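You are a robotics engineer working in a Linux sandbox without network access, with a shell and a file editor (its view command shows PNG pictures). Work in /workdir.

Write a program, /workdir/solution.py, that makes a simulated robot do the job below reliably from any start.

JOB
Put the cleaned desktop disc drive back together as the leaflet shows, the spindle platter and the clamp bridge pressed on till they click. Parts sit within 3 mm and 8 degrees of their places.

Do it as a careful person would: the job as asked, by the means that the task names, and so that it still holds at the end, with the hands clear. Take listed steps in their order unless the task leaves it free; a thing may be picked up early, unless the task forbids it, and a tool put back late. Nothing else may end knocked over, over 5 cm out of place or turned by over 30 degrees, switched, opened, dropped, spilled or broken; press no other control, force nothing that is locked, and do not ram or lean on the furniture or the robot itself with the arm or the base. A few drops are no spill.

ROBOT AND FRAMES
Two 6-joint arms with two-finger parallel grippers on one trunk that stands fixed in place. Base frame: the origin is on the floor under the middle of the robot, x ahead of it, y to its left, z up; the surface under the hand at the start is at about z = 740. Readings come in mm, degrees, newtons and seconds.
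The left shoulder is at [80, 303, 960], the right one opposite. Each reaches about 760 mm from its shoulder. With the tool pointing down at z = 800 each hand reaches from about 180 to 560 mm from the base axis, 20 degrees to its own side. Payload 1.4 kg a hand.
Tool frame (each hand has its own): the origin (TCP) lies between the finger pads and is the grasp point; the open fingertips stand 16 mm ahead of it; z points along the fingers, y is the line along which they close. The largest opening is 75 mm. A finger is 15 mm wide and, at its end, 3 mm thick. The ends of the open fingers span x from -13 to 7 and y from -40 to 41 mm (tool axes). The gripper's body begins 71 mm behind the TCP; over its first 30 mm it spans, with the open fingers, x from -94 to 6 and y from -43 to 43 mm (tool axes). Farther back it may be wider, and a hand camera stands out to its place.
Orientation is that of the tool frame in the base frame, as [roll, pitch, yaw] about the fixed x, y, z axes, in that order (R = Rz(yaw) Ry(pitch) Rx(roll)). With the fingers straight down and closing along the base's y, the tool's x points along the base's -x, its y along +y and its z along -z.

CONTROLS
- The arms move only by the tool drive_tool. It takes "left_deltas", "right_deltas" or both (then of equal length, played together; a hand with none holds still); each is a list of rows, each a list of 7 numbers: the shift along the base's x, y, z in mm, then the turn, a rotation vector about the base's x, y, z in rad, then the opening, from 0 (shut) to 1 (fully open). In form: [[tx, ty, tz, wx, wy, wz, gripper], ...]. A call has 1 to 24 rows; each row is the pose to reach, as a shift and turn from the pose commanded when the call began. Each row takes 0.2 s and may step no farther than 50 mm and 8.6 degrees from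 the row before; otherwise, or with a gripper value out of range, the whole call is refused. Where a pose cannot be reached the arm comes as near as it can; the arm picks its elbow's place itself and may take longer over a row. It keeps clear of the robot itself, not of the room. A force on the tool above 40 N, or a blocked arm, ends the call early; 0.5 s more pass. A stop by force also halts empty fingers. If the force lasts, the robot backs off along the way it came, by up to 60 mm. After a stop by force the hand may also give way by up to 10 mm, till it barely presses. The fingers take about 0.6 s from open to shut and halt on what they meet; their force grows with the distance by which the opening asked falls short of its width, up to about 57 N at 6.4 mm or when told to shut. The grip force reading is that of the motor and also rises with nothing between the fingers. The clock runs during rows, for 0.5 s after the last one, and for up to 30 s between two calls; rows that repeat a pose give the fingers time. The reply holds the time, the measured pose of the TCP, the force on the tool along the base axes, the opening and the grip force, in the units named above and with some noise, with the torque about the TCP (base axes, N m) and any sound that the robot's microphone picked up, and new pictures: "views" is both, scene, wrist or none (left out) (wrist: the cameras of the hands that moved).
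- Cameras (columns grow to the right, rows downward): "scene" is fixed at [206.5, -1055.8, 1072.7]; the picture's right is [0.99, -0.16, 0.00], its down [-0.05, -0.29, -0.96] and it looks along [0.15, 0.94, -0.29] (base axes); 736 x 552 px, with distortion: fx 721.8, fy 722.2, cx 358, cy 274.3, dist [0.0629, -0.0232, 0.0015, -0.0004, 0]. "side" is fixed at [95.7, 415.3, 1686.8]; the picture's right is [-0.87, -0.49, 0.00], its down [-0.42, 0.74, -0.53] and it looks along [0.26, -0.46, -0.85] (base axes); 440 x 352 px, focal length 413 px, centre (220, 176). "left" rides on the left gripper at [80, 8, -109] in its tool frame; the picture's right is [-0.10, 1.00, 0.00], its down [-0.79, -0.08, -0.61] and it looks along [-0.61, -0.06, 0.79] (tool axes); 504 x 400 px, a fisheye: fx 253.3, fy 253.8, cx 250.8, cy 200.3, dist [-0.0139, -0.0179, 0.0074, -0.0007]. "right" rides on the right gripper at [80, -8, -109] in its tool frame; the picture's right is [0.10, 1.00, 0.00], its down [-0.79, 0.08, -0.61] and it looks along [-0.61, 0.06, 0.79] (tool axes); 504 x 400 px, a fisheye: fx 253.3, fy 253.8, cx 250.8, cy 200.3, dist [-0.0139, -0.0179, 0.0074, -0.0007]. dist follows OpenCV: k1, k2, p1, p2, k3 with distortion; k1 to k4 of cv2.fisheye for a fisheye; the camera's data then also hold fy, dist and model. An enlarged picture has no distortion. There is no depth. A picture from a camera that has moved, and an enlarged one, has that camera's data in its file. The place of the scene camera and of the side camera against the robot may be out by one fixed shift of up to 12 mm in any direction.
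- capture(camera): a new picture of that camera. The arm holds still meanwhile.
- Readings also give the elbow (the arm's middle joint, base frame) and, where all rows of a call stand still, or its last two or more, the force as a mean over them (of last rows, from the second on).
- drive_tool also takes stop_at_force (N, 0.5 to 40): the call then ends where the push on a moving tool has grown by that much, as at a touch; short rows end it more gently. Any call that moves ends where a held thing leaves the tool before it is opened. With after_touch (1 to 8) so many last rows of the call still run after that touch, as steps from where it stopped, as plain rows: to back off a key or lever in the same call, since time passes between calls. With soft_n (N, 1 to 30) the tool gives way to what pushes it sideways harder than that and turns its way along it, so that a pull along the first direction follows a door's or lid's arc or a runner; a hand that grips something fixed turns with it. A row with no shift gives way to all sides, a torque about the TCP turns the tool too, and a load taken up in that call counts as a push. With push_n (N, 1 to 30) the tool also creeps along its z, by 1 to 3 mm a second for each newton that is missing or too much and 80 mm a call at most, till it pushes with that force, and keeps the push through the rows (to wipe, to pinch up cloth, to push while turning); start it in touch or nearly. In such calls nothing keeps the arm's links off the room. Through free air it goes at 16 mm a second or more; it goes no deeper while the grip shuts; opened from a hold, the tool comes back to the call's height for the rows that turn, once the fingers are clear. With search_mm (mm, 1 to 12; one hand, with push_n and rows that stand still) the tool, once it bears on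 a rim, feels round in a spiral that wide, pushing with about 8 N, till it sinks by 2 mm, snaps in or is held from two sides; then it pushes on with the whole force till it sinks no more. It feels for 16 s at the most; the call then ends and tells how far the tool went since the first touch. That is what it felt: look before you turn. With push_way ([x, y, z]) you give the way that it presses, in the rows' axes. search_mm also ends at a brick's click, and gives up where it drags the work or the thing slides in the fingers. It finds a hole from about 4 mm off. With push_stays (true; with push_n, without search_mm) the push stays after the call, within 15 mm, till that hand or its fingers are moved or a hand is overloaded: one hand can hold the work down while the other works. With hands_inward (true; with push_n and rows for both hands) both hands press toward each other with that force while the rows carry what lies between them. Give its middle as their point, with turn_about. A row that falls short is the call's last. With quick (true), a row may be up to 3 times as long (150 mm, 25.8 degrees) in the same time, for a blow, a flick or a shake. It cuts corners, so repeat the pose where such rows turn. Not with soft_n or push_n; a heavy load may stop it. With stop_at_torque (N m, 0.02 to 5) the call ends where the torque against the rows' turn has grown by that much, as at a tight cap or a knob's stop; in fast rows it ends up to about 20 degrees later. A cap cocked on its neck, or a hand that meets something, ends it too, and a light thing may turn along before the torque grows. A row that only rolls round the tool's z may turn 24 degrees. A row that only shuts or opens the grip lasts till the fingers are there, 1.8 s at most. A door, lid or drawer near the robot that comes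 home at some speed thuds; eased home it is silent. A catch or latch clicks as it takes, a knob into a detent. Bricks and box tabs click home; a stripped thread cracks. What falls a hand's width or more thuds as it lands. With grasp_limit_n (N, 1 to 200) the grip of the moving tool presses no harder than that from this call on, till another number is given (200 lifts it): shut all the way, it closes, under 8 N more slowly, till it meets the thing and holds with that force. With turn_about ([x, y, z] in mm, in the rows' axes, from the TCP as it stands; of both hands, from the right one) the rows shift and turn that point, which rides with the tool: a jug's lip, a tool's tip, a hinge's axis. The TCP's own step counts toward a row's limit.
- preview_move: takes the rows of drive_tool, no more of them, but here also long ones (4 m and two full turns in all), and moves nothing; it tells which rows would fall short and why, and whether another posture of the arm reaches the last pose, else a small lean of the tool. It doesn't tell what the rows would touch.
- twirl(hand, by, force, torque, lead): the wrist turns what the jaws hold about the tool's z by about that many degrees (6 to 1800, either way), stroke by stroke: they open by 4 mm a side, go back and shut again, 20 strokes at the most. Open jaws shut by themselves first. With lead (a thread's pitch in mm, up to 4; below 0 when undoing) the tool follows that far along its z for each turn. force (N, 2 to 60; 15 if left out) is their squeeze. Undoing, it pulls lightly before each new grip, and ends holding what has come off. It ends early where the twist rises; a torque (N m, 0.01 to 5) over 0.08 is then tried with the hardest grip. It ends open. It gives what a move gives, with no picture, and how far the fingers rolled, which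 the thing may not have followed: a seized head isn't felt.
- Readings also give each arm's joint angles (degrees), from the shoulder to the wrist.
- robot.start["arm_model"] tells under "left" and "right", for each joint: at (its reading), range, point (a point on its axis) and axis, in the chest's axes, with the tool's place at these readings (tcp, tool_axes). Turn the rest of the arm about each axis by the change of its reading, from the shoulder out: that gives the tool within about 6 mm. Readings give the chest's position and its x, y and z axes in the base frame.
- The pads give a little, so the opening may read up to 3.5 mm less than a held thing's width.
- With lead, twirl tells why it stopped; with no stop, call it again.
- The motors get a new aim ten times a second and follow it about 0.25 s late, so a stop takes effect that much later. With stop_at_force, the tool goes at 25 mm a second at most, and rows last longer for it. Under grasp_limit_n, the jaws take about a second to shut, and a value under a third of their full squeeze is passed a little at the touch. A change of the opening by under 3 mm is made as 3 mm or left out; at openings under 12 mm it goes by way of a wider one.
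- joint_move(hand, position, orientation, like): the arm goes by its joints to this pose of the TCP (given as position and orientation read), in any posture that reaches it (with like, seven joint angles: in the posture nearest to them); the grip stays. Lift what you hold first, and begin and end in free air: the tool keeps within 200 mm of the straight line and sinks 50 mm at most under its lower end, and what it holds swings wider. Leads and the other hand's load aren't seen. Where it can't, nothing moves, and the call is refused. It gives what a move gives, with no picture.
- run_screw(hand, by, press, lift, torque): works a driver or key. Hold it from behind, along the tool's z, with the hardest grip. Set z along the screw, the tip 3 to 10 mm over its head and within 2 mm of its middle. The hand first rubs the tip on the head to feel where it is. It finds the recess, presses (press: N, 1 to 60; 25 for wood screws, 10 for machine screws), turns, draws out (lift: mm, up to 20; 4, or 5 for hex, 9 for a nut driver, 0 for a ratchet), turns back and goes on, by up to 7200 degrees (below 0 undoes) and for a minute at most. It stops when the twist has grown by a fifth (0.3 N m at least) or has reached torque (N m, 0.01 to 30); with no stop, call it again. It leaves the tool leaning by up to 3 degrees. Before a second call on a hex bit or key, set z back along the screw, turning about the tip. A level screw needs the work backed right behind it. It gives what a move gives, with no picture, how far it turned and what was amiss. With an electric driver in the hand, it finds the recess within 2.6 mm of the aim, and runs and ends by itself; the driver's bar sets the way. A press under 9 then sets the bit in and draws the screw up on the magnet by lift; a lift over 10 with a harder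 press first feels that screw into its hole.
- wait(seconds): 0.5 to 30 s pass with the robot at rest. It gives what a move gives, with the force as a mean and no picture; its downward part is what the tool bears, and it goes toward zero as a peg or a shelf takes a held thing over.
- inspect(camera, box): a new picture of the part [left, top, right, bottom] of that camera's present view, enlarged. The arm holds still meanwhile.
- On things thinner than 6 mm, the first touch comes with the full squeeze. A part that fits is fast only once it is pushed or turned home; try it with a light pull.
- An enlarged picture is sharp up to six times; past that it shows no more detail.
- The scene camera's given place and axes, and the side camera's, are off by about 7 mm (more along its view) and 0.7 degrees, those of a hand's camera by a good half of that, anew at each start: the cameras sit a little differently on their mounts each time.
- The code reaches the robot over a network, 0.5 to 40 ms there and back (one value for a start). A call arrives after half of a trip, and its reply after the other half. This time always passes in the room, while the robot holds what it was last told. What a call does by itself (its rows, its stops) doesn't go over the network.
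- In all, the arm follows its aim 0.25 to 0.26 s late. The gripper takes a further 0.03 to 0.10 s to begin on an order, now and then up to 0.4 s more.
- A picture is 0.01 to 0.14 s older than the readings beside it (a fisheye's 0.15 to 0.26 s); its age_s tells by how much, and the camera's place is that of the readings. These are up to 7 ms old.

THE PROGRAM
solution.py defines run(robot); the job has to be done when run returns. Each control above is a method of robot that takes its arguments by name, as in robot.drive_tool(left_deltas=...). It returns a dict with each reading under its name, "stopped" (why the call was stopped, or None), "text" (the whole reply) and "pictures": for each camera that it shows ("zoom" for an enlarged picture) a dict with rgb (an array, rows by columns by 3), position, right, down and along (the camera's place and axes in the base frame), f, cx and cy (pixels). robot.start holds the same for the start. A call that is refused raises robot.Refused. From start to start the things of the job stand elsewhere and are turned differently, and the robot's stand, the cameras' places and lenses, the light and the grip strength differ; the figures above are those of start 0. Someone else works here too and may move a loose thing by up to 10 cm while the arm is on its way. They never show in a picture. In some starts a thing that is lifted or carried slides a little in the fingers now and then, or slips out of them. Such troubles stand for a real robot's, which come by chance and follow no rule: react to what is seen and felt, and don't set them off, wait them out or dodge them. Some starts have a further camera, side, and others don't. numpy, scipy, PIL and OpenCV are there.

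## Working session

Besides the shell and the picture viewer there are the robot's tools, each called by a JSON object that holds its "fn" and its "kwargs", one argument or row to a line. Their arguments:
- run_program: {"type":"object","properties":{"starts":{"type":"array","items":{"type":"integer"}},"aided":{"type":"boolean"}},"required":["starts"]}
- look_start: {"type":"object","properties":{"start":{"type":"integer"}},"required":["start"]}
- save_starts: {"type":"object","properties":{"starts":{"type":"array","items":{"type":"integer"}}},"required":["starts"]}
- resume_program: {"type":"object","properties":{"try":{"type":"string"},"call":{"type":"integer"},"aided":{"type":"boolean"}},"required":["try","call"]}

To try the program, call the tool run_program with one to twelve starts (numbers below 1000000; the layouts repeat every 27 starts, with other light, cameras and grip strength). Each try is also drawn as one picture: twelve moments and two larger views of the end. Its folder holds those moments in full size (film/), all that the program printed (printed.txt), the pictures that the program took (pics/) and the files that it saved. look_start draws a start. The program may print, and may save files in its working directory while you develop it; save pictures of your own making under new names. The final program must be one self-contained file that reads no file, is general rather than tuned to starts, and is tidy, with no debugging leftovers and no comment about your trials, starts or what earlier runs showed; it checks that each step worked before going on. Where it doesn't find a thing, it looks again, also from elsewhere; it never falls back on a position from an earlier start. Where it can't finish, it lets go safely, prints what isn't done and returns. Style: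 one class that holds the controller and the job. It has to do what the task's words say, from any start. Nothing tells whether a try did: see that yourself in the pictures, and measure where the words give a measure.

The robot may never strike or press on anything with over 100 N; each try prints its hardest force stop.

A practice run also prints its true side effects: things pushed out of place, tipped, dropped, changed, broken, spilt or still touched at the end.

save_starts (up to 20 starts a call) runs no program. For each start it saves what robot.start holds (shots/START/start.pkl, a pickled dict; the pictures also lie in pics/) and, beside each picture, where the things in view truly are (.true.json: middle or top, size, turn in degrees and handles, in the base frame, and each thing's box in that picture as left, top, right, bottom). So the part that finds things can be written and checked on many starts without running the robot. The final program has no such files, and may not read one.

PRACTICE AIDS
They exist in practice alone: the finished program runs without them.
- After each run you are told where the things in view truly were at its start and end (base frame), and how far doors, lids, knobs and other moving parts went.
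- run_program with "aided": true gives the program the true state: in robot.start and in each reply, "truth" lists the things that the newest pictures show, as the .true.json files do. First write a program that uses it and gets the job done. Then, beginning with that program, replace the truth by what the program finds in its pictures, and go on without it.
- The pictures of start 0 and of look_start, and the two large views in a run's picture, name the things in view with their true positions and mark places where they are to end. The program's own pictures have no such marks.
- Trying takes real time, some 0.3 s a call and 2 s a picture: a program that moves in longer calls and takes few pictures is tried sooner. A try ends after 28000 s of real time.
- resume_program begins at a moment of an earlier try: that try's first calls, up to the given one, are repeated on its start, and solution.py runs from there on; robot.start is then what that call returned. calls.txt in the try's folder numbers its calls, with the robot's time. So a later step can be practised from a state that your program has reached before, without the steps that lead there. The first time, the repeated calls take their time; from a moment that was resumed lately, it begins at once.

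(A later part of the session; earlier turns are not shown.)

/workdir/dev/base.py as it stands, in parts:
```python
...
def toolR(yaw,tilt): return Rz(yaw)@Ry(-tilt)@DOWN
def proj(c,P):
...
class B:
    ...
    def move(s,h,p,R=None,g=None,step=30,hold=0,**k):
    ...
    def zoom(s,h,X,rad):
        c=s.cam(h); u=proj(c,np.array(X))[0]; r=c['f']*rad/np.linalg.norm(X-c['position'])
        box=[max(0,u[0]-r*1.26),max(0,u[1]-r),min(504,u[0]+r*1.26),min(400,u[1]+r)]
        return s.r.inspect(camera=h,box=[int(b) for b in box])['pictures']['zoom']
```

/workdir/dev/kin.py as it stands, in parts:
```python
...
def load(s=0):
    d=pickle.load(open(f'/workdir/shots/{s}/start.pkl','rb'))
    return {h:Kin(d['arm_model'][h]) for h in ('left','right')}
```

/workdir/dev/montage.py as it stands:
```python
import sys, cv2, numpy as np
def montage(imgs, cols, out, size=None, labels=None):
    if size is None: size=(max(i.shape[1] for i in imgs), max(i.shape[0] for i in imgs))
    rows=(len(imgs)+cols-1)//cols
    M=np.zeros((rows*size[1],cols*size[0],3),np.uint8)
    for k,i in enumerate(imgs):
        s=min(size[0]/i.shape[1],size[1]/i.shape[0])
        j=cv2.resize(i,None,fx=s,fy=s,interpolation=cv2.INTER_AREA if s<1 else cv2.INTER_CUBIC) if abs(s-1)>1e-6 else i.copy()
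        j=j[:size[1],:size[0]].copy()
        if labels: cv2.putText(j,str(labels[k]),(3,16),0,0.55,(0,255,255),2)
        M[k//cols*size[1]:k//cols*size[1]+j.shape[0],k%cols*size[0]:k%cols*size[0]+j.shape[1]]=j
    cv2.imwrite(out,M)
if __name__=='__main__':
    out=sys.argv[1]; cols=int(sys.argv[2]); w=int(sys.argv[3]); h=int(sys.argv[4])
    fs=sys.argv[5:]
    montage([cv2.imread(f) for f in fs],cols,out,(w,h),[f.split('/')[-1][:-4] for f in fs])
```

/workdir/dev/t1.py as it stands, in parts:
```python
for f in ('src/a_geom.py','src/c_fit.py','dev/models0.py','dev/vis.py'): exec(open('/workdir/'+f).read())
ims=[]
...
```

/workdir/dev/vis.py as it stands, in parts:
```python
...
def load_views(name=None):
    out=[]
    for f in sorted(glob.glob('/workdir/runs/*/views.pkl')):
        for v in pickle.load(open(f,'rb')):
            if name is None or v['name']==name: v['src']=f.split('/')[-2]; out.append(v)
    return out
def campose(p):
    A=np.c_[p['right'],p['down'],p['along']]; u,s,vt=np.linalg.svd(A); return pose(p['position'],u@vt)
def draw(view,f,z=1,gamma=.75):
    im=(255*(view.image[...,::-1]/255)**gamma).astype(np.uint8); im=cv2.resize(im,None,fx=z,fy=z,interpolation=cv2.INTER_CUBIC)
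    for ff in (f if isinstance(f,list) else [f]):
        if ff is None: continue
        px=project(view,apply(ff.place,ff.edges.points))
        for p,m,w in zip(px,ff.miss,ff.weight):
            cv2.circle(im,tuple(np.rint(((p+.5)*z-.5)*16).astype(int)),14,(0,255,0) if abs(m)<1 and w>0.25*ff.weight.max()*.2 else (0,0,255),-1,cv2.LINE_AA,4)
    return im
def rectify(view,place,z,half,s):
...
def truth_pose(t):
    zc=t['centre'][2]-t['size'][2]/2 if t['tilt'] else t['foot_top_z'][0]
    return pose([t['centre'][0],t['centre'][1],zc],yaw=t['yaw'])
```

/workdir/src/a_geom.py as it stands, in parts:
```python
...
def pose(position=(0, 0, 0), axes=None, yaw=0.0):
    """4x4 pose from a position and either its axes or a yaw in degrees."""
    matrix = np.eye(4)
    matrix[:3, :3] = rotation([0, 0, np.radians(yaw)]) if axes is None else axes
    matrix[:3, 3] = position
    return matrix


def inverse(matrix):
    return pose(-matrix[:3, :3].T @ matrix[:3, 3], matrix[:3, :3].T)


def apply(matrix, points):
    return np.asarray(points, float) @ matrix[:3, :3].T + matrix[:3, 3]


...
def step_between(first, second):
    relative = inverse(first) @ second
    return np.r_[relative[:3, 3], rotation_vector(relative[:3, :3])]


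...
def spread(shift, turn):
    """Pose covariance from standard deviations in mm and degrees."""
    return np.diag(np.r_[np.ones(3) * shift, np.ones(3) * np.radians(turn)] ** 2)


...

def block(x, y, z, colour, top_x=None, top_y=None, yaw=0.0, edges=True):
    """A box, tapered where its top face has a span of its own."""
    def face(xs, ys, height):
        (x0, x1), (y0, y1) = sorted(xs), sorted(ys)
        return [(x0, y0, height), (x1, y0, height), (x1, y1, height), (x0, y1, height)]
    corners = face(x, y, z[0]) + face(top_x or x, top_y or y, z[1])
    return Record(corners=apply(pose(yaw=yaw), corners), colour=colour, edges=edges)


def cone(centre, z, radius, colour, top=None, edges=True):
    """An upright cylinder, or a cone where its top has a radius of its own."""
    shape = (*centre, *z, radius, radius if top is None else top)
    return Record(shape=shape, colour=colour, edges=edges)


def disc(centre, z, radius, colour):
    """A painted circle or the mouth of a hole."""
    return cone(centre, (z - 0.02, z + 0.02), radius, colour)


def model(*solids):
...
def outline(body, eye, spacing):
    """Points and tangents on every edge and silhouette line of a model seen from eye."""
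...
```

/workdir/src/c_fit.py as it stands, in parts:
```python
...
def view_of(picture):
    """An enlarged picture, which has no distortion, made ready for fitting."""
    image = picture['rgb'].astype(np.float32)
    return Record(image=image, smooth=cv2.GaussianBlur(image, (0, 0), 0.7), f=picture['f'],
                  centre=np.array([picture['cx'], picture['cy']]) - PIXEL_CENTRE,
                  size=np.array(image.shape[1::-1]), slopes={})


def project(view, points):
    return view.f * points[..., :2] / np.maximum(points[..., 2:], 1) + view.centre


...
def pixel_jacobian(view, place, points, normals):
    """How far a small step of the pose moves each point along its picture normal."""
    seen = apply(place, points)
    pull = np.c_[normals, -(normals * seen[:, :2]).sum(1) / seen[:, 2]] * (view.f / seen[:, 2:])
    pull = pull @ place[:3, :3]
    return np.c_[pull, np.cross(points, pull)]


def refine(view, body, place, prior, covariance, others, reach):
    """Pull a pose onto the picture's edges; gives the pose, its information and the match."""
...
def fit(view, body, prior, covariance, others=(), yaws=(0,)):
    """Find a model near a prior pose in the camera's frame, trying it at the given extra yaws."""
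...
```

View /workdir/view/a.png

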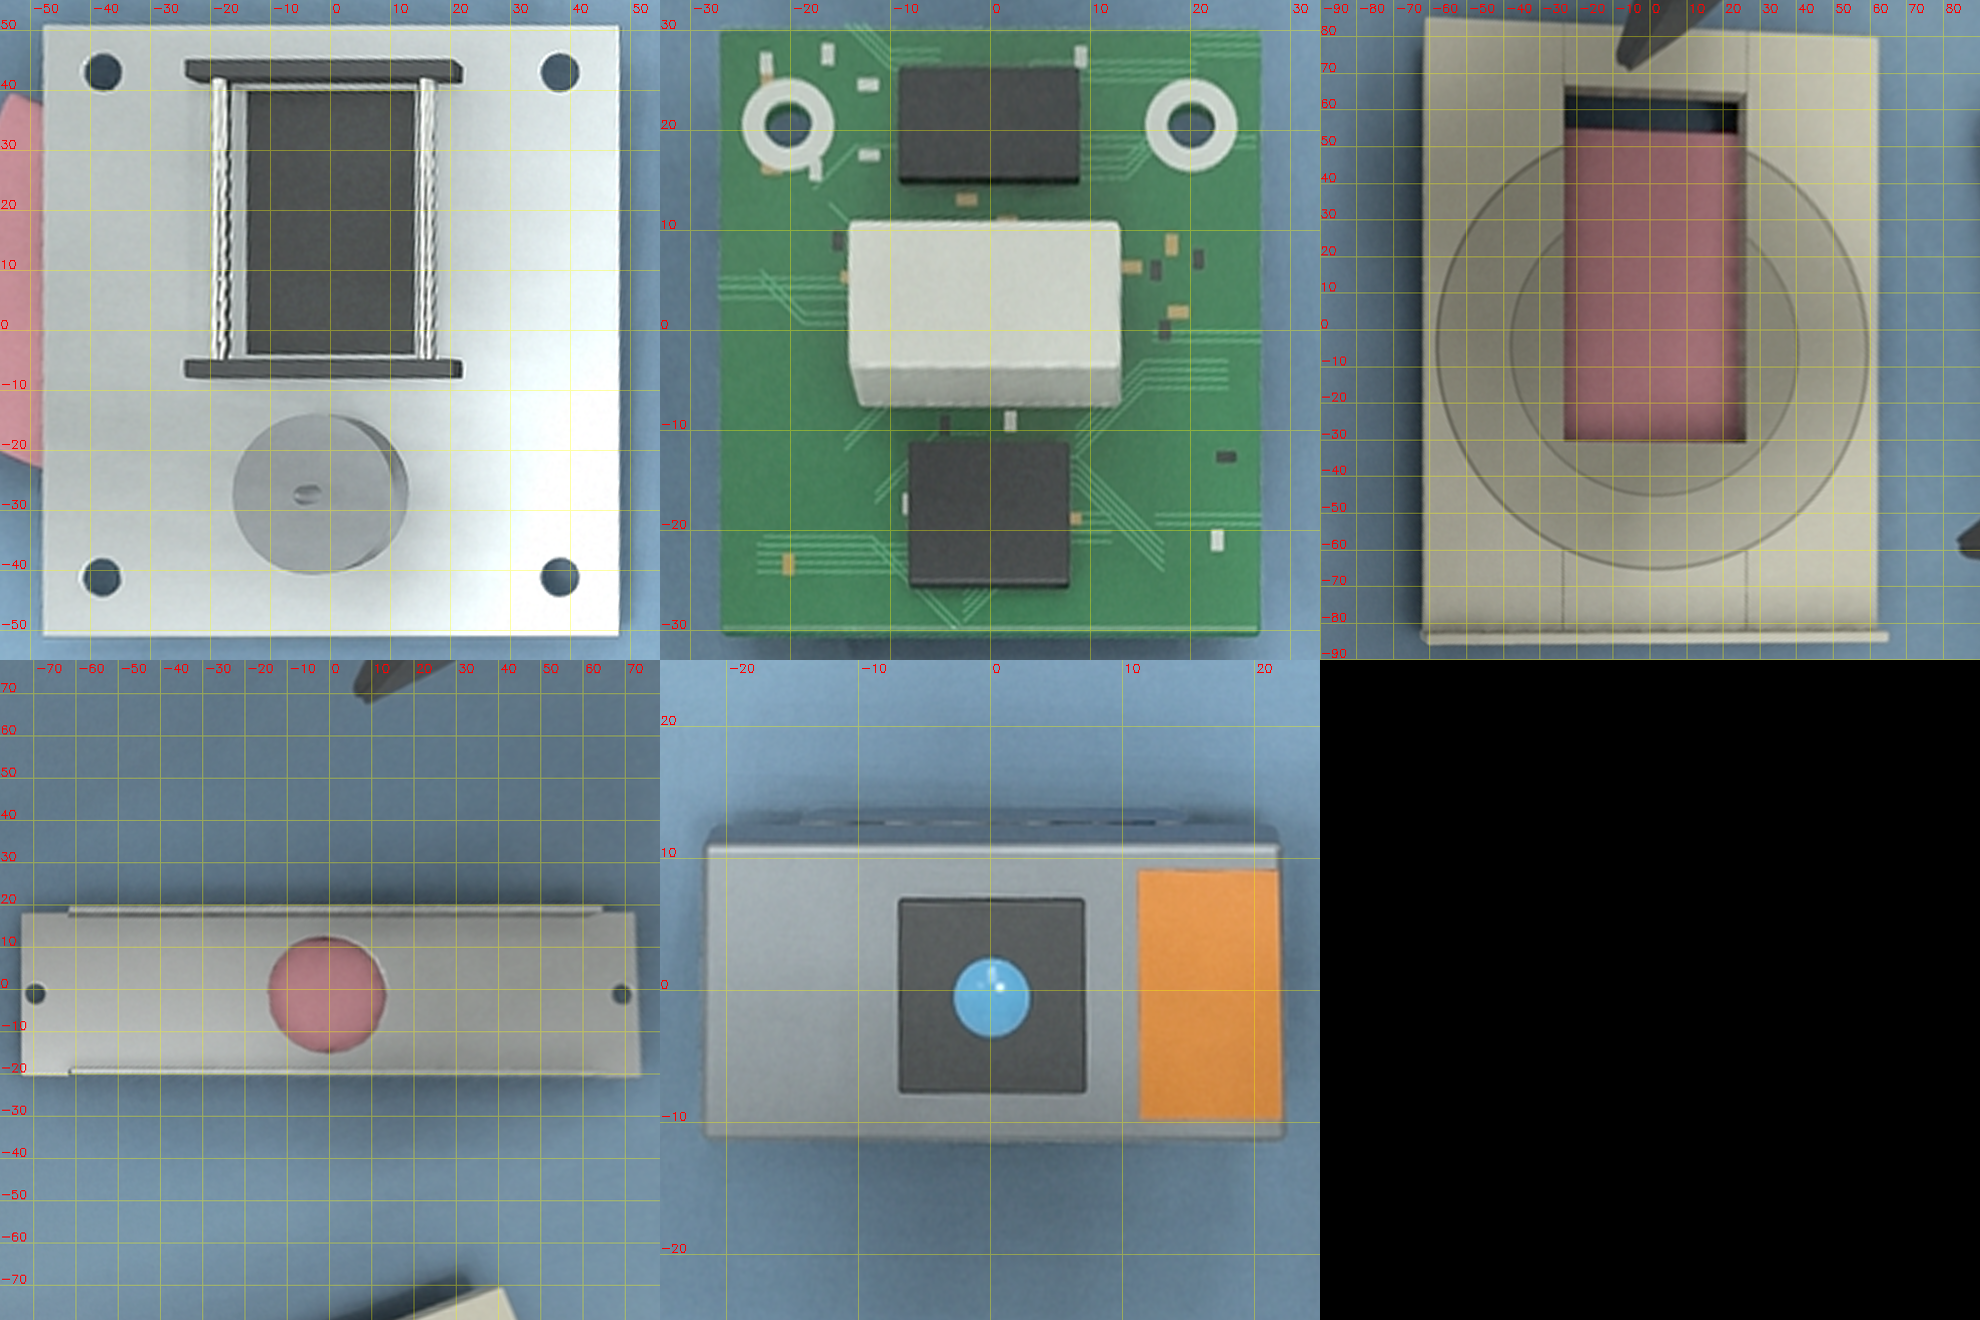

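```bash
cd /workdir; cat > dev/pmodels.py <<'E'
DARK_LEVEL=12; PIXEL_CENTRE=0.5
TABLE_BLUE=(85,120,150); BLACK=(42,42,43); STEEL=(150,153,156); HOLE=(40,52,64); WHITE=(200,204,195); RED=(175,50,48); YELLOW=(195,165,40)
GREEN=(45,105,62); BEIGE=(172,172,152); ORANGE=(195,105,35); GOLD=(175,140,60); GREY=(105,110,114); BLUE=(35,75,150); PIN=(100,102,105); PINK=(165,100,112)
def dim(c,k): return tuple(k*v for v in c)
def pin(c,z0,z1,z2,r,rt,col): return [cone(c,(z0,z1),r,col),cone(c,(z1,z2),r,col,top=rt)]
def chassis(p):
    S=[block((-73,73),(-85,85),(0,p.pl),STEEL),block((-72,72),(-84,84),(p.pl,p.fl),STEEL),
       block((-p.wi,p.wi),(-85,p.fi),(p.pl,p.fh),BLACK),block((-73,73),(p.ri,85),(p.pl,p.rh0),BLACK),block((-73,73),(p.ri,85),(p.rh0,p.rh),BLACK,top_y=(p.rt,85))]
    for s in (-1,1):
        S+=[block((s*p.wi,s*73),(-85,p.ri),(p.pl,p.wh),BLACK)]
        for y0,y1,h in ((p.g0,p.g1,p.gh),(p.b0,p.b1,p.bh),(p.h0,p.h1,p.gh)):
            S+=[block((s*p.gi,s*73),(y0,y1),(p.wh,h-p.ch),BLACK),block((s*p.gi,s*73),(y0,y1),(h-p.ch,h),BLACK,top_x=(s*p.gt,s*73))]
        S+=pin((s*p.bx,p.by),p.bh,p.bz1,p.bz2,p.br,.6,STEEL)
        S+=[block((s*p.s0,s*p.s1),(p.sy0,p.sy1),(p.fl,p.sh),dim(BLACK,1.4))]+pin((s*p.cx,p.cy),p.sh,p.cz1,p.cz2,p.cr,.5,BLACK)
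        for y in (p.py0,p.py1): S+=[cone((s*p.px,y),(p.fl,p.ph),p.pR,BLACK)]+pin((s*p.px,y),p.ph,p.pz1,p.pz2,p.pr,.6,BLACK)
    for x,r,c in ((p.wx,p.wr,WHITE),(p.rx,p.rr,RED),(p.yx,p.yr,YELLOW)):
        S+=[disc((x,p.gy),p.dz,r,c),cone((x,p.gy),(p.fl,p.gH),p.gR,BLACK)]+pin((x,p.gy),p.gH,p.gz1,p.gz2,p.gr,.6,PIN)
    return model(*S)
def deck(p):
    S=[block((-48,48),(-51,51),(0,p.t),STEEL),cone((0,p.my),(p.t,p.mh),p.mr,dim(STEEL,.75)),block((-p.kx,p.kx),(p.k0,p.k1),(p.t,p.kh),dim(BLACK,1.3))]+pin((0,p.my),p.mh,p.s1,p.s2,p.sr,.5,STEEL)
    for s in (-1,1):
        S+=[disc((s*p.hx,y),p.t,p.hr,HOLE) for y in (p.h0,p.h1)]+[block((s*15.6,s*18.4),(p.a1,p.b0),(3,5.6),STEEL,edges=False)]
    S+=[block((-p.fx,p.fx),y,(p.t,p.fh),BLACK) for y in ((p.a0,p.a1),(p.b0,p.b1))]
    return model(*S)
def board(p):
    S=[block((-27,27),(-30,30),(0,p.t),GREEN),block((-p.cx,p.cx),(p.c0,p.c1),(p.t,p.ch),WHITE),block((-p.ax,p.ax),(p.a0,p.a1),(p.t,p.h),BLACK),block((-p.bx,p.bx),(p.b0,p.b1),(p.t,p.h),BLACK)]
    for s in (-1,1): S+=[disc((s*p.hx,p.hy),p.rz,p.R,WHITE),disc((s*p.hx,p.hy),p.rz+.03,p.r,HOLE)]
    return model(*S)
def loader(p):
    z=(7,p.t)
    S=[block((-64,64),(-85,p.f),(0,p.bh),BEIGE),block((-p.wx,p.wx),(p.f,p.w0),z,BEIGE),block((-p.wx,p.wx),(p.w1,p.e),z,BEIGE)]+[block((s*p.wx,s*p.x),(p.f,p.e),z,BEIGE) for s in (-1,1)]
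    return model(*S)
def bridge(p):
    S=[block((-73,73),(-p.w,p.w),(0,p.t),STEEL),disc((0,0),p.t,p.R,dim(PINK,.8))]
    for s in (-1,1): S+=[block((-p.fx,p.fx),(s*p.fi,s*p.fo),(p.t,p.fh),STEEL),disc((s*p.hx,0),p.t,p.r,HOLE)]
    return model(*S)
def pickup(p):
    return model(block((-22,22),(-11,11),(p.z0,p.z1),GREY),block((-p.kx,p.kx),(-p.ky,p.ky),(0,p.z0),GREY,top_x=(-p.kt,p.kt),edges=False),block((-p.q,p.q),(-p.q,p.q),(p.z1,p.qh),BLACK),disc((0,0),p.lz,p.lr,(70,150,205)),block((p.o0,p.o1),(-p.oy,p.oy),(p.z1,p.oh),ORANGE))
def damper(p):
    return model(cone((0,0),(0,p.z1),p.R,BLUE),cone((0,0),(p.z1,p.z2),p.g,BLUE,edges=False),cone((0,0),(p.z2,p.h),p.R,BLUE),disc((0,0),p.h,p.r,dim(BLUE,.3)))
def gear(n,col):
    def g(p):
        return model(cone((0,0),(0,p.t),p.root,col,edges=False),cone((0,0),(p.t,p.h),p.hub,col),disc((0,0),p.h,p.r,dim(col,.25)),
          *[block((-p.w0,p.w0),(0,p.t),(p.root-.1,p.R),col,top_x=(-p.w1,p.w1),frame=pose(yaw=360*k/n)@pose(axes=np.array([[0,0,1],[1,0,0],[0,1,0.]]))) for k in range(n)])
    return g
def platter(p):
    return model(cone((0,0),(0,p.h),p.R,dim(BLACK,.8)),disc((0,0),p.h,p.a,dim(GREY,.8)),disc((0,0),p.h+.03,p.b,BLACK),cone((0,0),(p.c0,p.c1),p.r0,GOLD,top=p.r1))
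def clamp(p):
    return model(cone((0,0),(0,p.z0),p.b0,GREY,top=p.b1,edges=False),cone((0,0),(p.z0,p.z1),p.R,ORANGE),cone((0,0),(p.z1,p.h),p.R,ORANGE,top=p.Rt),disc((0,0),p.h,p.r,dim(STEEL,.85)))
PM={'drive chassis':(chassis,dict(pl=1.5,fl=2.5,wi=58,fi=-82,fh=25.5,ri=82,rh0=30,rh=33.3,rt=84.5,wh=26,g0=-76,g1=-62,gh=33.8,b0=-28,b1=12,bh=37,h0=60.5,h1=76,gi=64,gt=67,ch=3.5,bx=69.6,by=-8,bz1=41,bz2=43.7,br=1.7,
   s0=12.6,s1=24.1,sy0=-8,sy1=46,sh=3.3,cx=20,cy=40,cz1=8.5,cz2=11.2,cr=1.7,py0=-22,py1=62,px=38,ph=3.4,pR=5,pz1=17.5,pz2=21.6,pr=2.3,wx=-32.4,wr=15,rx=-2.4,rr=8.5,yx=23.7,yr=12,gy=-58.4,dz=2.6,gH=3.4,gR=4.5,gz1=18,gz2=21.7,gr=1.9)),
'motor deck':(deck,dict(t=1.3,my=-27,mh=9.3,mr=13.5,kx=14,k0=-4,k1=40,kh=1.6,s1=14,s2=16,sr=1.6,hx=38,hr=3.2,h0=-41,h1=43,a0=-7.8,a1=-4.8,b0=42,b1=45,fx=22.5,fh=6.3)),
'controller board':(board,dict(t=1.6,cx=13,c0=-7,c1=7,ch=8,ax=9,a0=14.5,a1=25.5,bx=8,b0=-25.8,b1=-11.8,h=3,hx=20,hy=20.5,rz=1.7,R=4.6,r=2.3)),
'disc loader':(loader,dict(t=14,f=-82.5,bh=19,wx=25,w0=-30,w1=66,e=85,x=62.5)),
'clamp bridge':(bridge,dict(w=20,t=1.5,R=14,fx=62,fi=18.6,fo=20,fh=8,hx=69.6,r=2.3)),
'laser pickup':(pickup,dict(z0=4,z1=8.5,kx=12,ky=10,kt=15,q=7,qh=9.3,lz=9.5,lr=2.8,o0=11.2,o1=21.8,oy=9.5,oh=8.7)),
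'rubber damper':(damper,dict(z1=3,z2=6,R=6.25,g=5.3,h=9,r=2.8)),
'spindle platter':(platter,dict(h=7.5,R=13.9,a=13,b=10.2,c0=8,c1=11,r0=7.3,r1=4.8)),
'clamp disc':(clamp,dict(z0=3.5,b0=11,b1=13,z1=11,R=16.5,h=12,Rt=15.5,r=6)),
}
GEARS={'large gear':(18,WHITE),'medium gear':(14,YELLOW),'small gear':(10,RED)}
E
python3 - <<'E'
s=open('src/a_geom.py').read()
s=s.replace("top_x=None, top_y=None, yaw=0.0, edges=True):","top_x=None, top_y=None, frame=np.eye(4), edges=True):").replace("apply(pose(yaw=yaw), corners)","apply(frame, corners)")
open('src/a_geom.py','w').write(s)
E
cat > dev/t2.py <<'E'
for f in ('src/a_geom.py','src/c_fit.py','dev/pmodels.py','dev/vis.py'): exec(open('/workdir/'+f).read())
ims=[]
for name,(R,col) in GEARS.items():
    m=model(cone((0,0),(0,5),R-1,col),cone((0,0),(5,15),6,col),disc((0,0),15,2.2,dim(col,.25)))
    k=0
    for v in load_views(name):
        if v['hand']=='scene': continue
        view=view_of(v['pic']); pr=inverse(campose(v['pic']))@truth_pose(v['truth'])
        f=fit(view,m,pr,spread(8,1.5))
        a=np.arange(720)*np.pi/360; u=project(view,apply(f.place,np.c_[np.cos(a)*(R-.8),np.sin(a)*(R-.8),a*0+5])).astype(np.float32)
        sig=cv2.remap(view.image,u[None],None,cv2.INTER_LINEAR)[0,:,0]; F=abs(np.fft.rfft(sig)); print(name,round(f.match,2),np.argmax(F[10:60])+10,end='; ')
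        k+=1
        if k==2: ims.append(rectify(view,f.place,5,(R+3,R+3),300/(R+3)))
montage(ims,3,'/workdir/view/a.png',(600,600))
E
timeout 200 python3 dev/t2.py
```

```text
large gear 0.65 39; large gear 0.65 39; large gear 0.51 37; large gear 0.7 38; large gear 0.73 39; large gear 0.74 39; medium gear 0.58 29; medium gear 0.63 28; medium gear 0.56 30; small gear 0.57 21; small gear 0.52 19; small gear 0.63 21; small gear 0.67 22; small gear 0.67 22; small gear 0.65 22; 
```

View /workdir/view/a.png

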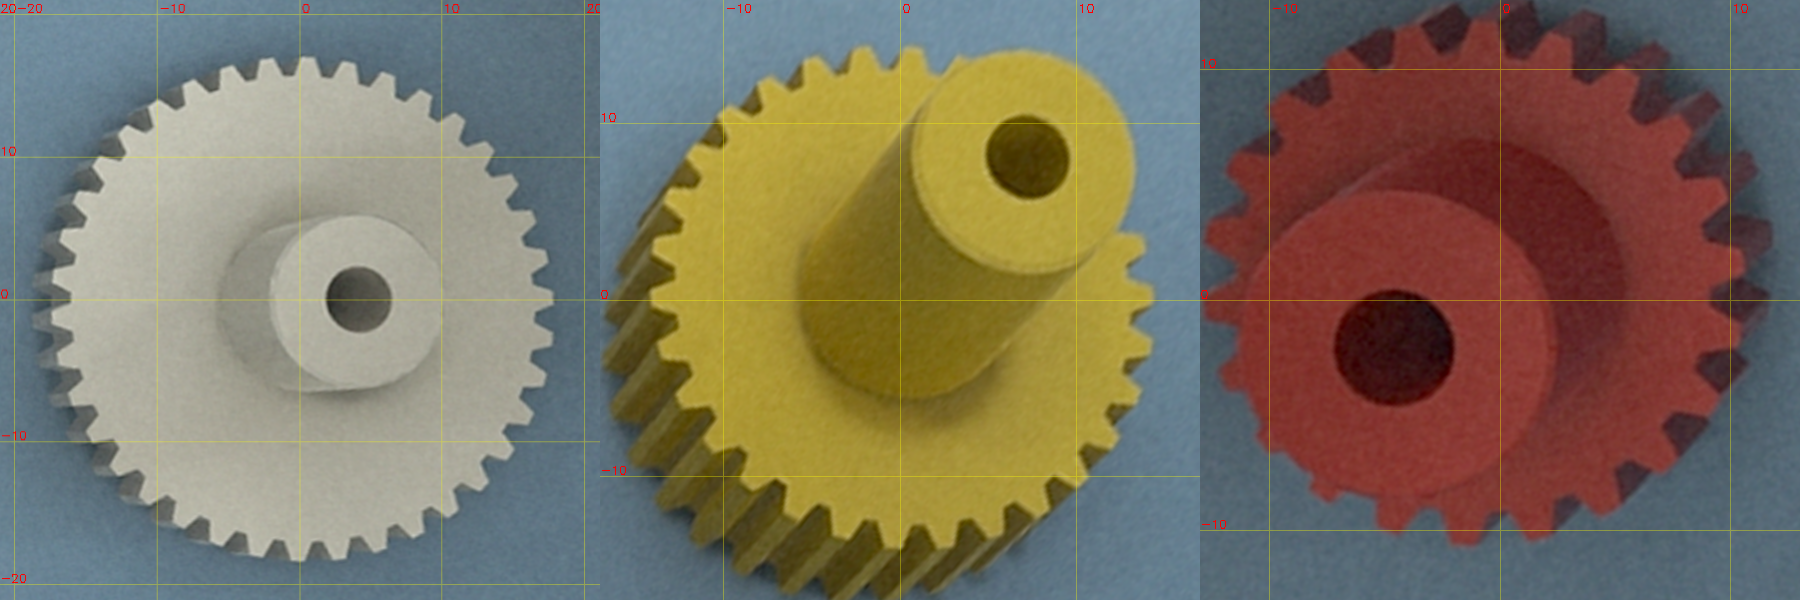

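```bash
cd /workdir; python3 - <<'E'
s=open('dev/pmodels.py').read()
i=s.index('def gear(');j=s.index('def platter')
s=s[:i]+'''def gear(col):
    def g(p):
        return model(cone((0,0),(0,p.t),p.R,tuple(.5*a+.35*b for a,b in zip(col,TABLE_BLUE))),disc((0,0),p.t,p.root,col),cone((0,0),(p.t,p.h),p.hub,col),disc((0,0),p.h,p.r,dim(col,.25)))
    return g
'''+s[j:]
s+='''for n,(R,c) in GEARS.items(): PM[n]=(gear(c),dict(t=5,R=R,root=R-1.5,h=15,hub=6,r=2.2))
import json,os
if os.path.exists('/workdir/dev/params.json'):
    for n,d in json.load(open('/workdir/dev/params.json')).items(): PM[n][1].update({k:v for k,v in d.items() if k in PM[n][1]})
M={n:f(Record(**p)) for n,(f,p) in PM.items()}
'''
open('dev/pmodels.py','w').write(s)
E
cat > dev/calib.py <<'E'
for f in ('src/a_geom.py','src/c_fit.py','dev/pmodels.py','dev/vis.py'): exec(open('/workdir/'+f).read())
np.set_printoptions(precision=2,suppress=True,linewidth=170)
FIX={'large gear':['R'],'medium gear':['R'],'small gear':['R'],'rubber damper':['R'],'spindle platter':['R'],'clamp disc':['R']}
def calib(name,iters=3):
    fn,par=PM[name]; par=dict(par); p0=dict(par); keys=[k for k in par if k not in FIX.get(name,[])]
    Vs=load_views(name); views=[view_of(v['pic']) for v in Vs]
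    pri=[v['place'] if 'place' in v else inverse(campose(v['pic']))@truth_pose(v['truth']) for v in Vs]; cur=[None]*len(Vs)
    for it in range(iters):
        m=fn(Record(**par)); H=np.eye(len(keys))/.7**2; g=H@np.array([p0[k]-par[k] for k in keys]); fits=[]
        ms=[[fn(Record(**{**par,k:par[k]+e})) for e in (1e-3,-1e-3)] for k in keys]
        for i,(v,view) in enumerate(zip(Vs,views)):
            sc=v['hand']=='scene'; C=spread(9 if sc else 8,(.7 if sc else 2.5) if not v['truth']['tilt'] else 6)
            if cur[i] is None: f=fit(view,m,pri[i],C,yaws=(-3,0,3))
            else: f=refine(view,m,cur[i],pri[i],C,[],4)
            fits.append(f)
            if f is None: continue
            cur[i]=f.place
            if f.match<.5: continue
            f=refine(view,m,cur[i],pri[i],C,[],2)
            e=f.edges; eye=inverse(f.place)[:3,3]; base=outline(m,eye,e.spacing)[0]
            J=pixel_jacobian(view,f.place,e.points,f.normals); Jp=np.zeros((len(J),len(keys)))
            for k,pair in enumerate(ms):
                for mm,eps in zip(pair,(1e-3,-1e-3)):
                    q=outline(mm,eye,e.spacing)[0]
                    if len(q)==len(base): Jp[:,k]=(J[:,:3]*(q-base)[e.index]).sum(1)/eps; break
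            W=f.weight*4; A=J.T@(J*W[:,None])+np.linalg.inv(C); Bm=Jp.T@(J*W[:,None])
            H+=Jp.T@(Jp*W[:,None])-Bm@np.linalg.solve(A,Bm.T); g+=Jp.T@(W*f.miss)-Bm@np.linalg.solve(A,J.T@(W*f.miss)+np.linalg.inv(C)@step_between(f.place,pri[i]))
        d=np.linalg.solve(H,g); sd=np.sqrt(np.diag(np.linalg.inv(H)))
        for k,x in zip(keys,d): par[k]+=float(np.clip(x,-.6,.6))
    print(name,'match',np.array([f.match if f else 0 for f in fits]))
    print('  ',' '.join(f"{k}={par[k]:.2f}"+('?' if s>.15 else '') for k,s in zip(keys,sd)))
    return par,views,fits
if __name__=='__main__':
    P=json.load(open('dev/params.json')) if os.path.exists('dev/params.json') else {}
    ims=[]
    for n in PM:
        if len(sys.argv)>1 and not any(a in n for a in sys.argv[1:]): continue
        P[n],views,fits=calib(n,5)
        pickle.dump([draw(v,f) for v,f in zip(views,fits)],open(f'view/{n}.pkl','wb'))
    json.dump(P,open('dev/params.json','w'))
E
time timeout 550 python3 dev/calib.py
```

```text
drive chassis match [0.9  0.94 0.92 0.93 0.94 0.88 0.88 0.93 0.95 0.9  0.89 0.92 0.85 0.95 0.97 0.85 0.98]
   pl=1.74 fl=1.79 wi=58.25 fi=-82.20 fh=24.32 ri=82.01 rh0=29.47 rh=32.30 rt=84.98 wh=25.09 g0=-76.22 g1=-62.11 gh=32.45 b0=-28.14 b1=11.96 bh=35.33 h0=60.02 h1=76.03 gi=65.12 gt=66.84 ch=3.56 bx=69.57 by=-8.11 bz1=39.36 bz2=42.54 br=1.72 s0=11.98 s1=24.07 sy0=-8.08 sy1=46.00 sh=1.97 cx=20.08 cy=40.02 cz1=6.30? cz2=10.12? cr=1.68 py0=-22.05 py1=62.03 px=38.04 ph=2.33 pR=5.45 pz1=15.11 pz2=20.04 pr=2.38 wx=-32.02 wr=16.23 rx=-1.97 rr=9.25 yx=24.12 yr=12.75 gy=-58.16 dz=1.67 gH=2.27 gR=4.91 gz1=16.38 gz2=20.51 gr=1.99
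motor deck match [0.88 0.89 0.9  0.91 0.9  0.88 0.45 0.96 0.95 0.37 0.99]
   t=0.08 my=-27.10 mh=7.97 mr=13.02 kx=14.09 k0=-4.03 k1=40.23 kh=0.23 s1=13.45? s2=15.26? sr=1.47 hx=38.17 hr=3.23 h0=-41.18 h1=43.17 a0=-7.89 a1=-5.05 b0=41.29 b1=44.14 fx=22.04 fh=5.47
controller board match [0.97 0.97 1.   0.99 0.99 0.99 0.91 0.92 0.98 0.92 0.93]
   t=1.57 cx=13.03 c0=-7.90 c1=6.03 ch=7.95 ax=8.96 a0=14.32 a1=25.15 bx=7.99 b0=-26.07 b1=-12.07 h=2.96 hx=20.16 hy=20.22 rz=1.83 R=4.57 r=2.31
disc loader match [0.78 0.81 0.85 0.77 0.79 0.84 0.78 0.83 0.77 0.78 0.66 0.79 0.8  0.54 0.79]
   t=13.66 f=-82.12 bh=19.36 wx=25.87 w0=-29.94 w1=66.12 e=84.78 x=64.27
clamp bridge match [0.9  0.84 0.82 1.   0.99 0.87 0.35 0.93 0.75 0.33 0.77]
   w=19.95 t=1.10 R=14.08 fx=61.86 fi=18.54 fo=19.94 fh=7.19 hx=69.42 r=2.33
laser pickup match [0.9  0.92 0.94 0.96 0.92 0.99 0.87 0.93 0.93 0.83 0.95]
   z0=3.47? z1=8.62? kx=12.00? ky=10.00? kt=15.00? q=7.18 qh=9.19? lz=9.44? lr=2.87 o0=11.21 o1=21.96 oy=9.25 oh=8.65?
rubber damper match [0.98 0.98 0.96 0.97 0.95 0.92 0.99 0.98 0.99 0.9  0.91 0.9  0.98 0.96 0.91 0.96 0.91]
   z1=2.84 z2=5.52 g=5.30? h=8.44 r=2.81
spindle platter match [0.94 0.95 0.96 0.91 0.95 0.93 0.95 0.98 0.98 0.87 0.98]
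   h=7.13 a=13.47 b=10.47 c0=7.36 c1=11.06 r0=7.50 r1=5.04
clamp disc match [0.97 0.96 0.99 0.99 0.98 0.96 0.99 0.99 0.97 0.98 0.98]
   z0=3.68? b0=11.00? b1=13.00? z1=11.12? h=12.13? Rt=15.66 r=6.01
large gear match [0.7  0.69 0.71 0.7  0.69 0.68 0.68 0.76 0.77 0.83 0.8 ]
   t=4.66 root=16.74 h=13.97 hub=6.04 r=2.22
medium gear match [0.62 0.6  0.61 0.62 0.64 0.62 0.69 0.56]
   t=5.09 root=12.76 h=14.77 hub=6.07 r=2.22
small gear match [0.6  0.57 0.58 0.57 0.54 0.55 0.61 0.64 0.49 0.65 0.51]
   t=5.20 root=8.64 h=15.08 hub=6.07 r=2.25
real	0m44.322s
user	1m2.933s
sys	0m2.182s
```

```bash
cd /workdir; python3 - <<'E'
import pickle,sys
sys.path.insert(0,'dev')
from montage import montage
L=lambda n:pickle.load(open(f'view/{n}.pkl','rb'))
c=L('drive chassis');d=L('motor deck');l=L('disc loader');b=L('clamp bridge')
montage([c[14],c[13],c[16],d[6],d[9],d[7],l[13],l[10],b[9]],3,'view/a.png',(660,495))
E
```

```text
(no output)
```

View /workdir/view/a.png

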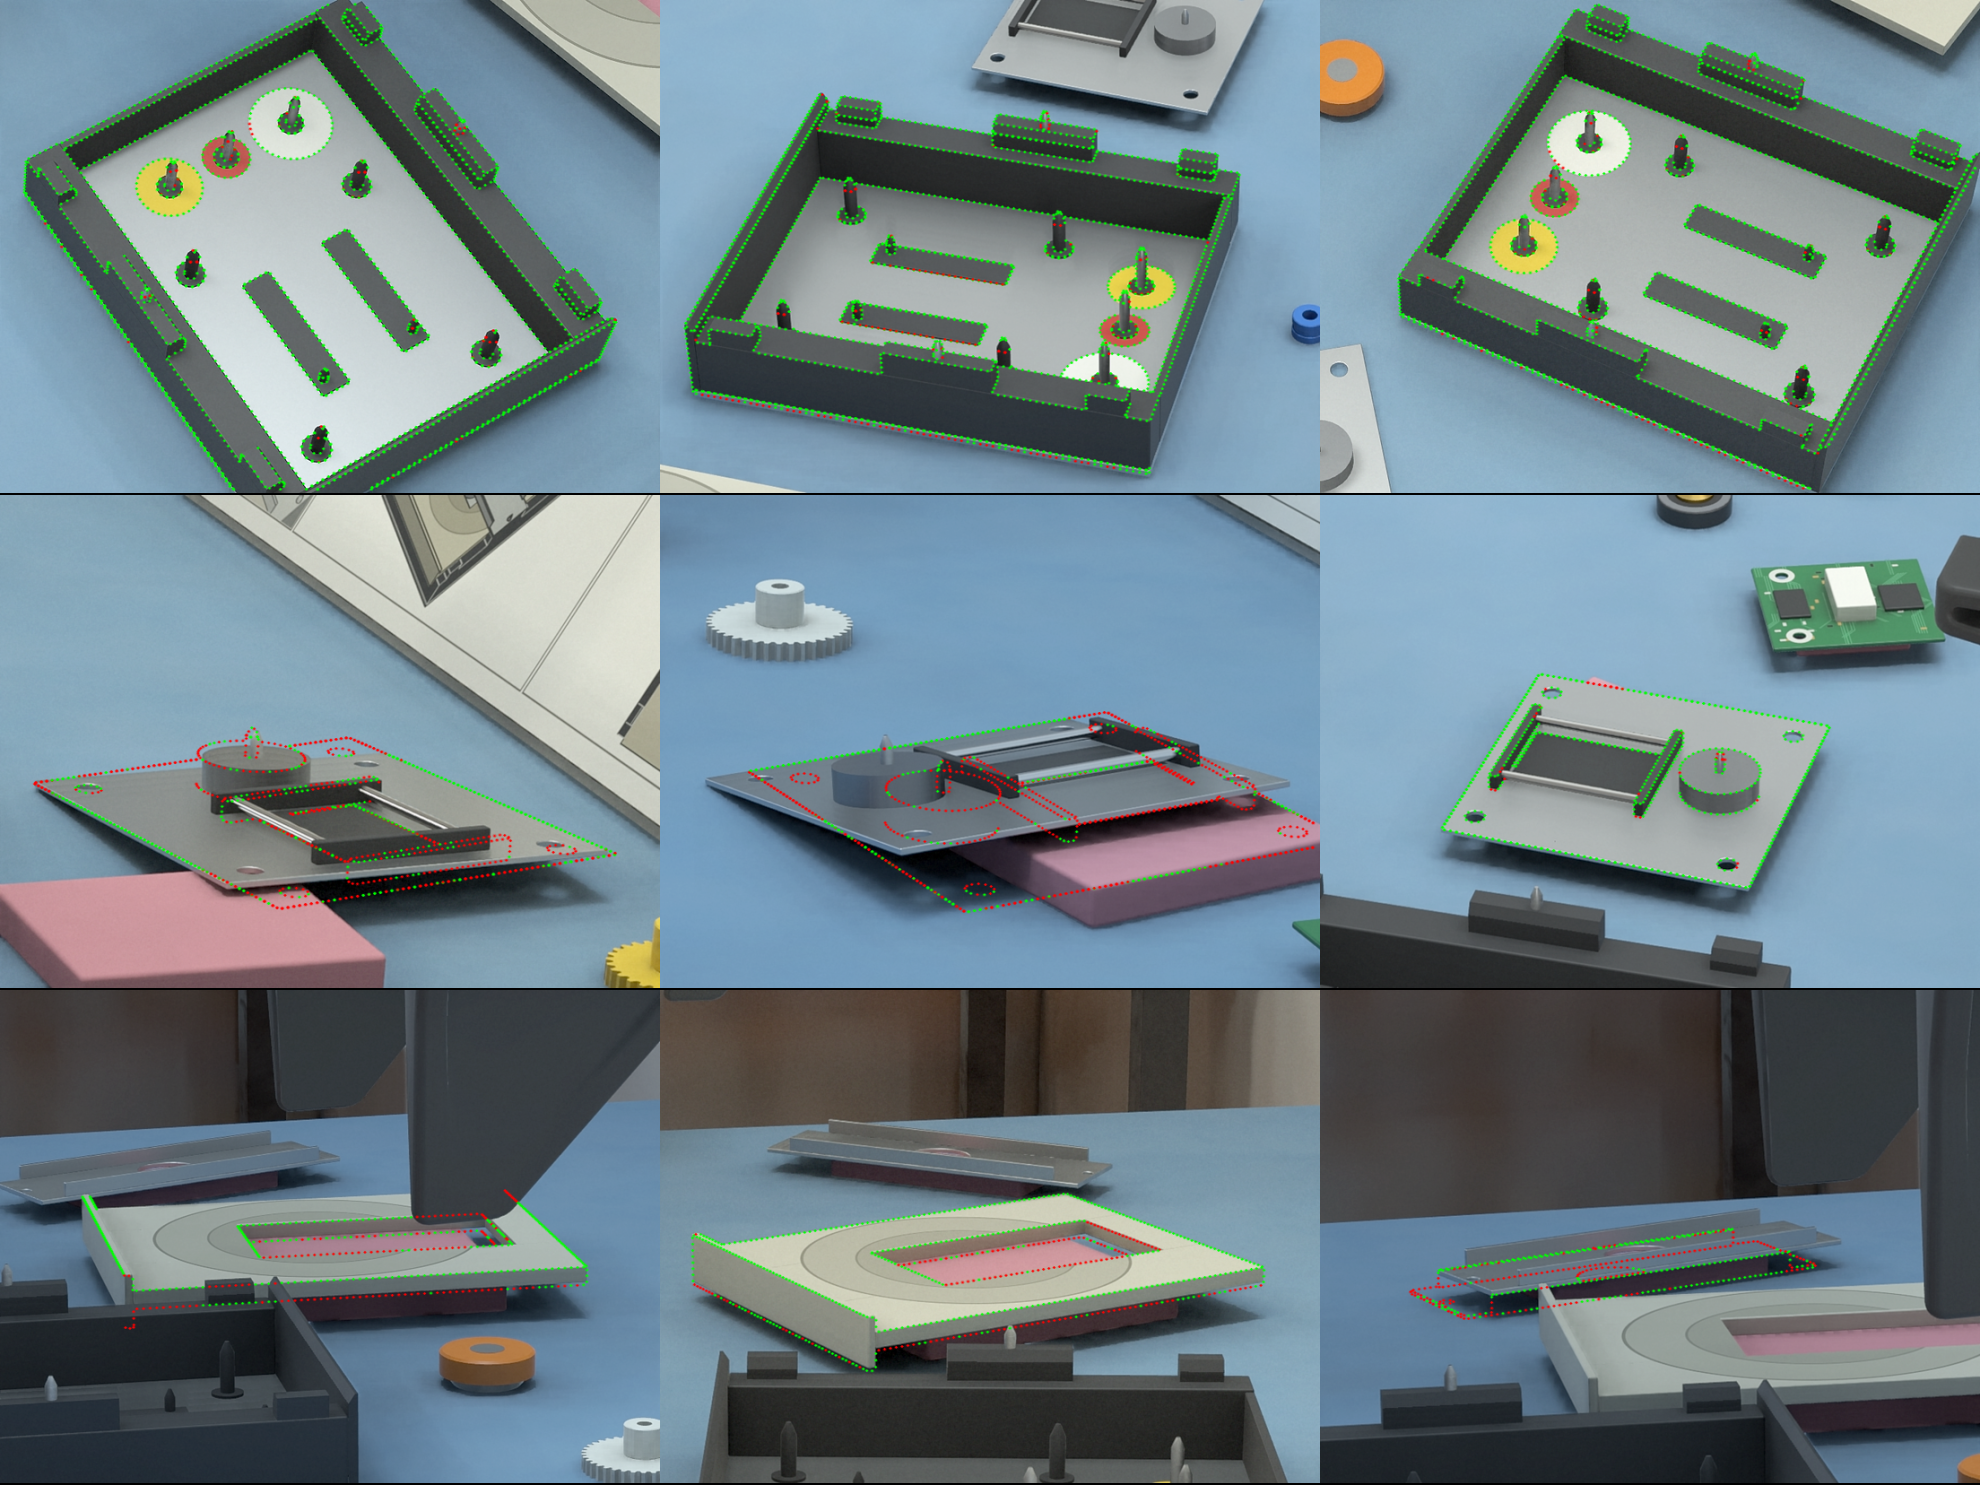

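```bash
cd /workdir; python3 - <<'E'
import json
s=open('dev/pmodels.py').read()
s=s.replace("S=[block((-48,48),(-51,51),(0,p.t),STEEL),cone((0,p.my)","S=[block((-p.X,p.X),(p.Y0,p.Y1),(p.z0,p.t),STEEL),cone((0,p.my)")
s=s.replace("dict(t=1.3,my=-27","dict(X=47.8,Y0=-50.8,Y1=50.8,z0=1,t=1.2,my=-27")
s=s.replace("S=[block((-27,27),(-30,30),(0,p.t),GREEN)","S=[block((-p.X,p.X),(p.Y0,p.Y1),(p.z0,p.t),GREEN)").replace("dict(t=1.6,cx=13","dict(X=26.9,Y0=-29.9,Y1=29.9,z0=0,t=1.6,cx=13")
s=s.replace("z=(7,p.t)","z=(p.z0,p.t)").replace("block((-64,64),(-85,p.f),(0,p.bh),BEIGE)","block((-p.X,p.X),(p.Y0,p.f),(p.b0,p.bh),BEIGE),cone((0,p.cy),(p.t-1,p.t+.02),p.R1,dim(BEIGE,.82),hollow=True)"if 0 else "block((-p.X,p.X),(p.Y0,p.f),(p.b0,p.bh),BEIGE)").replace("dict(t=14,f=-82.5,bh=19,wx=25,w0=-30,w1=66,e=85,x=62.5)","dict(X=64,Y0=-85,z0=7.5,b0=1,t=13,f=-82.1,bh=18.7,wx=25.8,w0=-30,w1=66,e=85,x=64)")
s=s.replace("S=[block((-73,73),(-p.w,p.w),(0,p.t),STEEL)","S=[block((-p.X,p.X),(-p.w,p.w),(p.z0,p.t),STEEL)").replace("dict(w=20,t=1.5","dict(X=73,z0=.5,w=20,t=1.5")
open('dev/pmodels.py','w').write(s)
P=json.load(open('dev/params.json'))
del P['disc loader']
d=P['motor deck']
for k in ('t','mh','kh','s1','s2','fh'): d[k]+=1.12
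d.update(t=1.2,hx=38,h0=-41,h1=43)
P['controller board'].update(t=1.6,hx=20,hy=20)
b=P['clamp bridge']; b.update(t=1.5,fh=7.6,hx=69.5)
json.dump(P,open('dev/params.json','w'))
s=open('dev/calib.py').read()
s=s.replace("FIX={","FIX={'motor deck':['t','hx','h0','h1'],'controller board':['t','hx','hy'],'disc loader':['t','x','e'],'clamp bridge':['t','hx'],")
open('dev/calib.py','w').write(s)
E
timeout 550 python3 dev/calib.py deck board loader bridge
cat dev/base.py > solution.py; cat >> solution.py <<'E'
def run(robot):
    b=B(robot); out=[]; print(robot.start['arm_model']['right']['at'])
    T=robot.start['truth']; ch=[t for t in T if t['name']=='drive chassis'][0]; X=np.array(ch['centre'])
    c=robot.start['pictures']['scene']
    for h,sg in (('right',-1),('left',1)):
        for g in (1,.55,.17,0):
            r=b.move(h,b.pose(h)[0],g=g,hold=5)
            for box in ([130,110,370,350],[205,130,295,220]):
                out.append(dict(name='fingers',hand=h,w=r[h+'_grip_width'],pic=robot.inspect(camera=h,box=box)['pictures']['zoom'],pose=b.pose(h)))
            print(h,g,r[h+'_grip_width'],r[h+'_grasp_force'])
    # fingers seen from the scene camera
    h='right'
    for yaw,g in ((0,.5),(-80,.5),(-80,.0),(-40,.5)):
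        b.move(h,[330,-480,850],toolR(yaw,0),g=g,hold=4); p=b.pose(h)[0]
        for dz,rr in ((30,95),(0,46)):
            u=proj(c,p+[0,0,dz])[0]
            out.append(dict(name='hand',hand='scene',w=b.last[h+'_grip_width'],pic=robot.inspect(camera='scene',box=[int(v) for v in (u[0]-rr*1.33,u[1]-rr,u[0]+rr*1.33,u[1]+rr)])['pictures']['zoom'],pose=b.pose(h)))
    pickle.dump(out,open('hand.pkl','wb'))
    out=[]; rng=np.random.default_rng(0)
    for h,sg in (('right',-1),('left',1)):
        d=X[:2]-[60,300*sg]; az=np.degrees(np.arctan2(d[1],d[0])); n=0
        while n<22:
            R=toolR(az+rng.uniform(-80,80),rng.uniform(-15,35)); p=X+rng.uniform(-30,30,3)*[1,1,0]-rng.uniform(230,330)*(R@[-.608,0,.792])-R@[80,8*sg,-109]
            if np.hypot(*(p-240*R[:,2]-[60,300*sg,0])[:2])>470 or p[2]<825: continue
            n+=1
            for k in range(3 if n%4==0 else 1):
                if k: p=b.pose(h)[0]+rng.normal(0,4,3); R=b.pose(h)[1]
                r=b.move(h,p,R,g=1,hold=2)
                out.append(dict(name='drive chassis',hand=h,truth=ch,pic=b.zoom(h,X,85),pose=b.pose(h),q=r[h+'_joint angles'],small=k))
        b.move(h,[250,330*sg,930],toolR(0,0))
    pickle.dump((out,robot.start['arm_model']),open('arm.pkl','wb'))
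E
```

```text
motor deck match [0.89 0.89 0.9  0.91 0.9  0.88 0.46 0.97 0.95 0.41 0.99]
   X=47.77 Y0=-50.80 Y1=50.81 z0=1.13 my=-26.99 mh=9.05 mr=12.96 kx=14.03 k0=-4.00 k1=40.08 kh=1.35 s1=14.29? s2=16.03? sr=1.45 hr=3.21 a0=-7.85 a1=-5.03 b0=41.14 b1=43.98 fx=21.94 fh=6.55
controller board match [0.97 0.97 1.   0.99 0.99 0.99 0.9  0.93 0.98 0.93 0.92]
   X=26.79 Y0=-29.86 Y1=29.72 z0=0.06 cx=12.92 c0=-7.93 c1=5.91 ch=7.93 ax=8.89 a0=14.15 a1=24.90 bx=7.93 b0=-25.95 b1=-12.02 h=2.99 rz=1.87 R=4.54 r=2.30
disc loader match [0.8  0.83 0.86 0.78 0.77 0.81 0.79 0.86 0.82 0.79 0.78 0.82 0.84 0.63 0.86]
   X=63.54 Y0=-84.11 z0=7.43 b0=0.76 f=-81.24 bh=18.98 wx=25.79 w0=-29.27 w1=65.30
clamp bridge match [0.91 0.84 0.83 1.   0.99 0.88 0.3  0.82 0.92 0.51 0.44]
   X=73.04 z0=1.47 w=20.00 R=14.07 fx=61.87 fi=18.65 fo=20.04 fh=7.58 r=2.31
```

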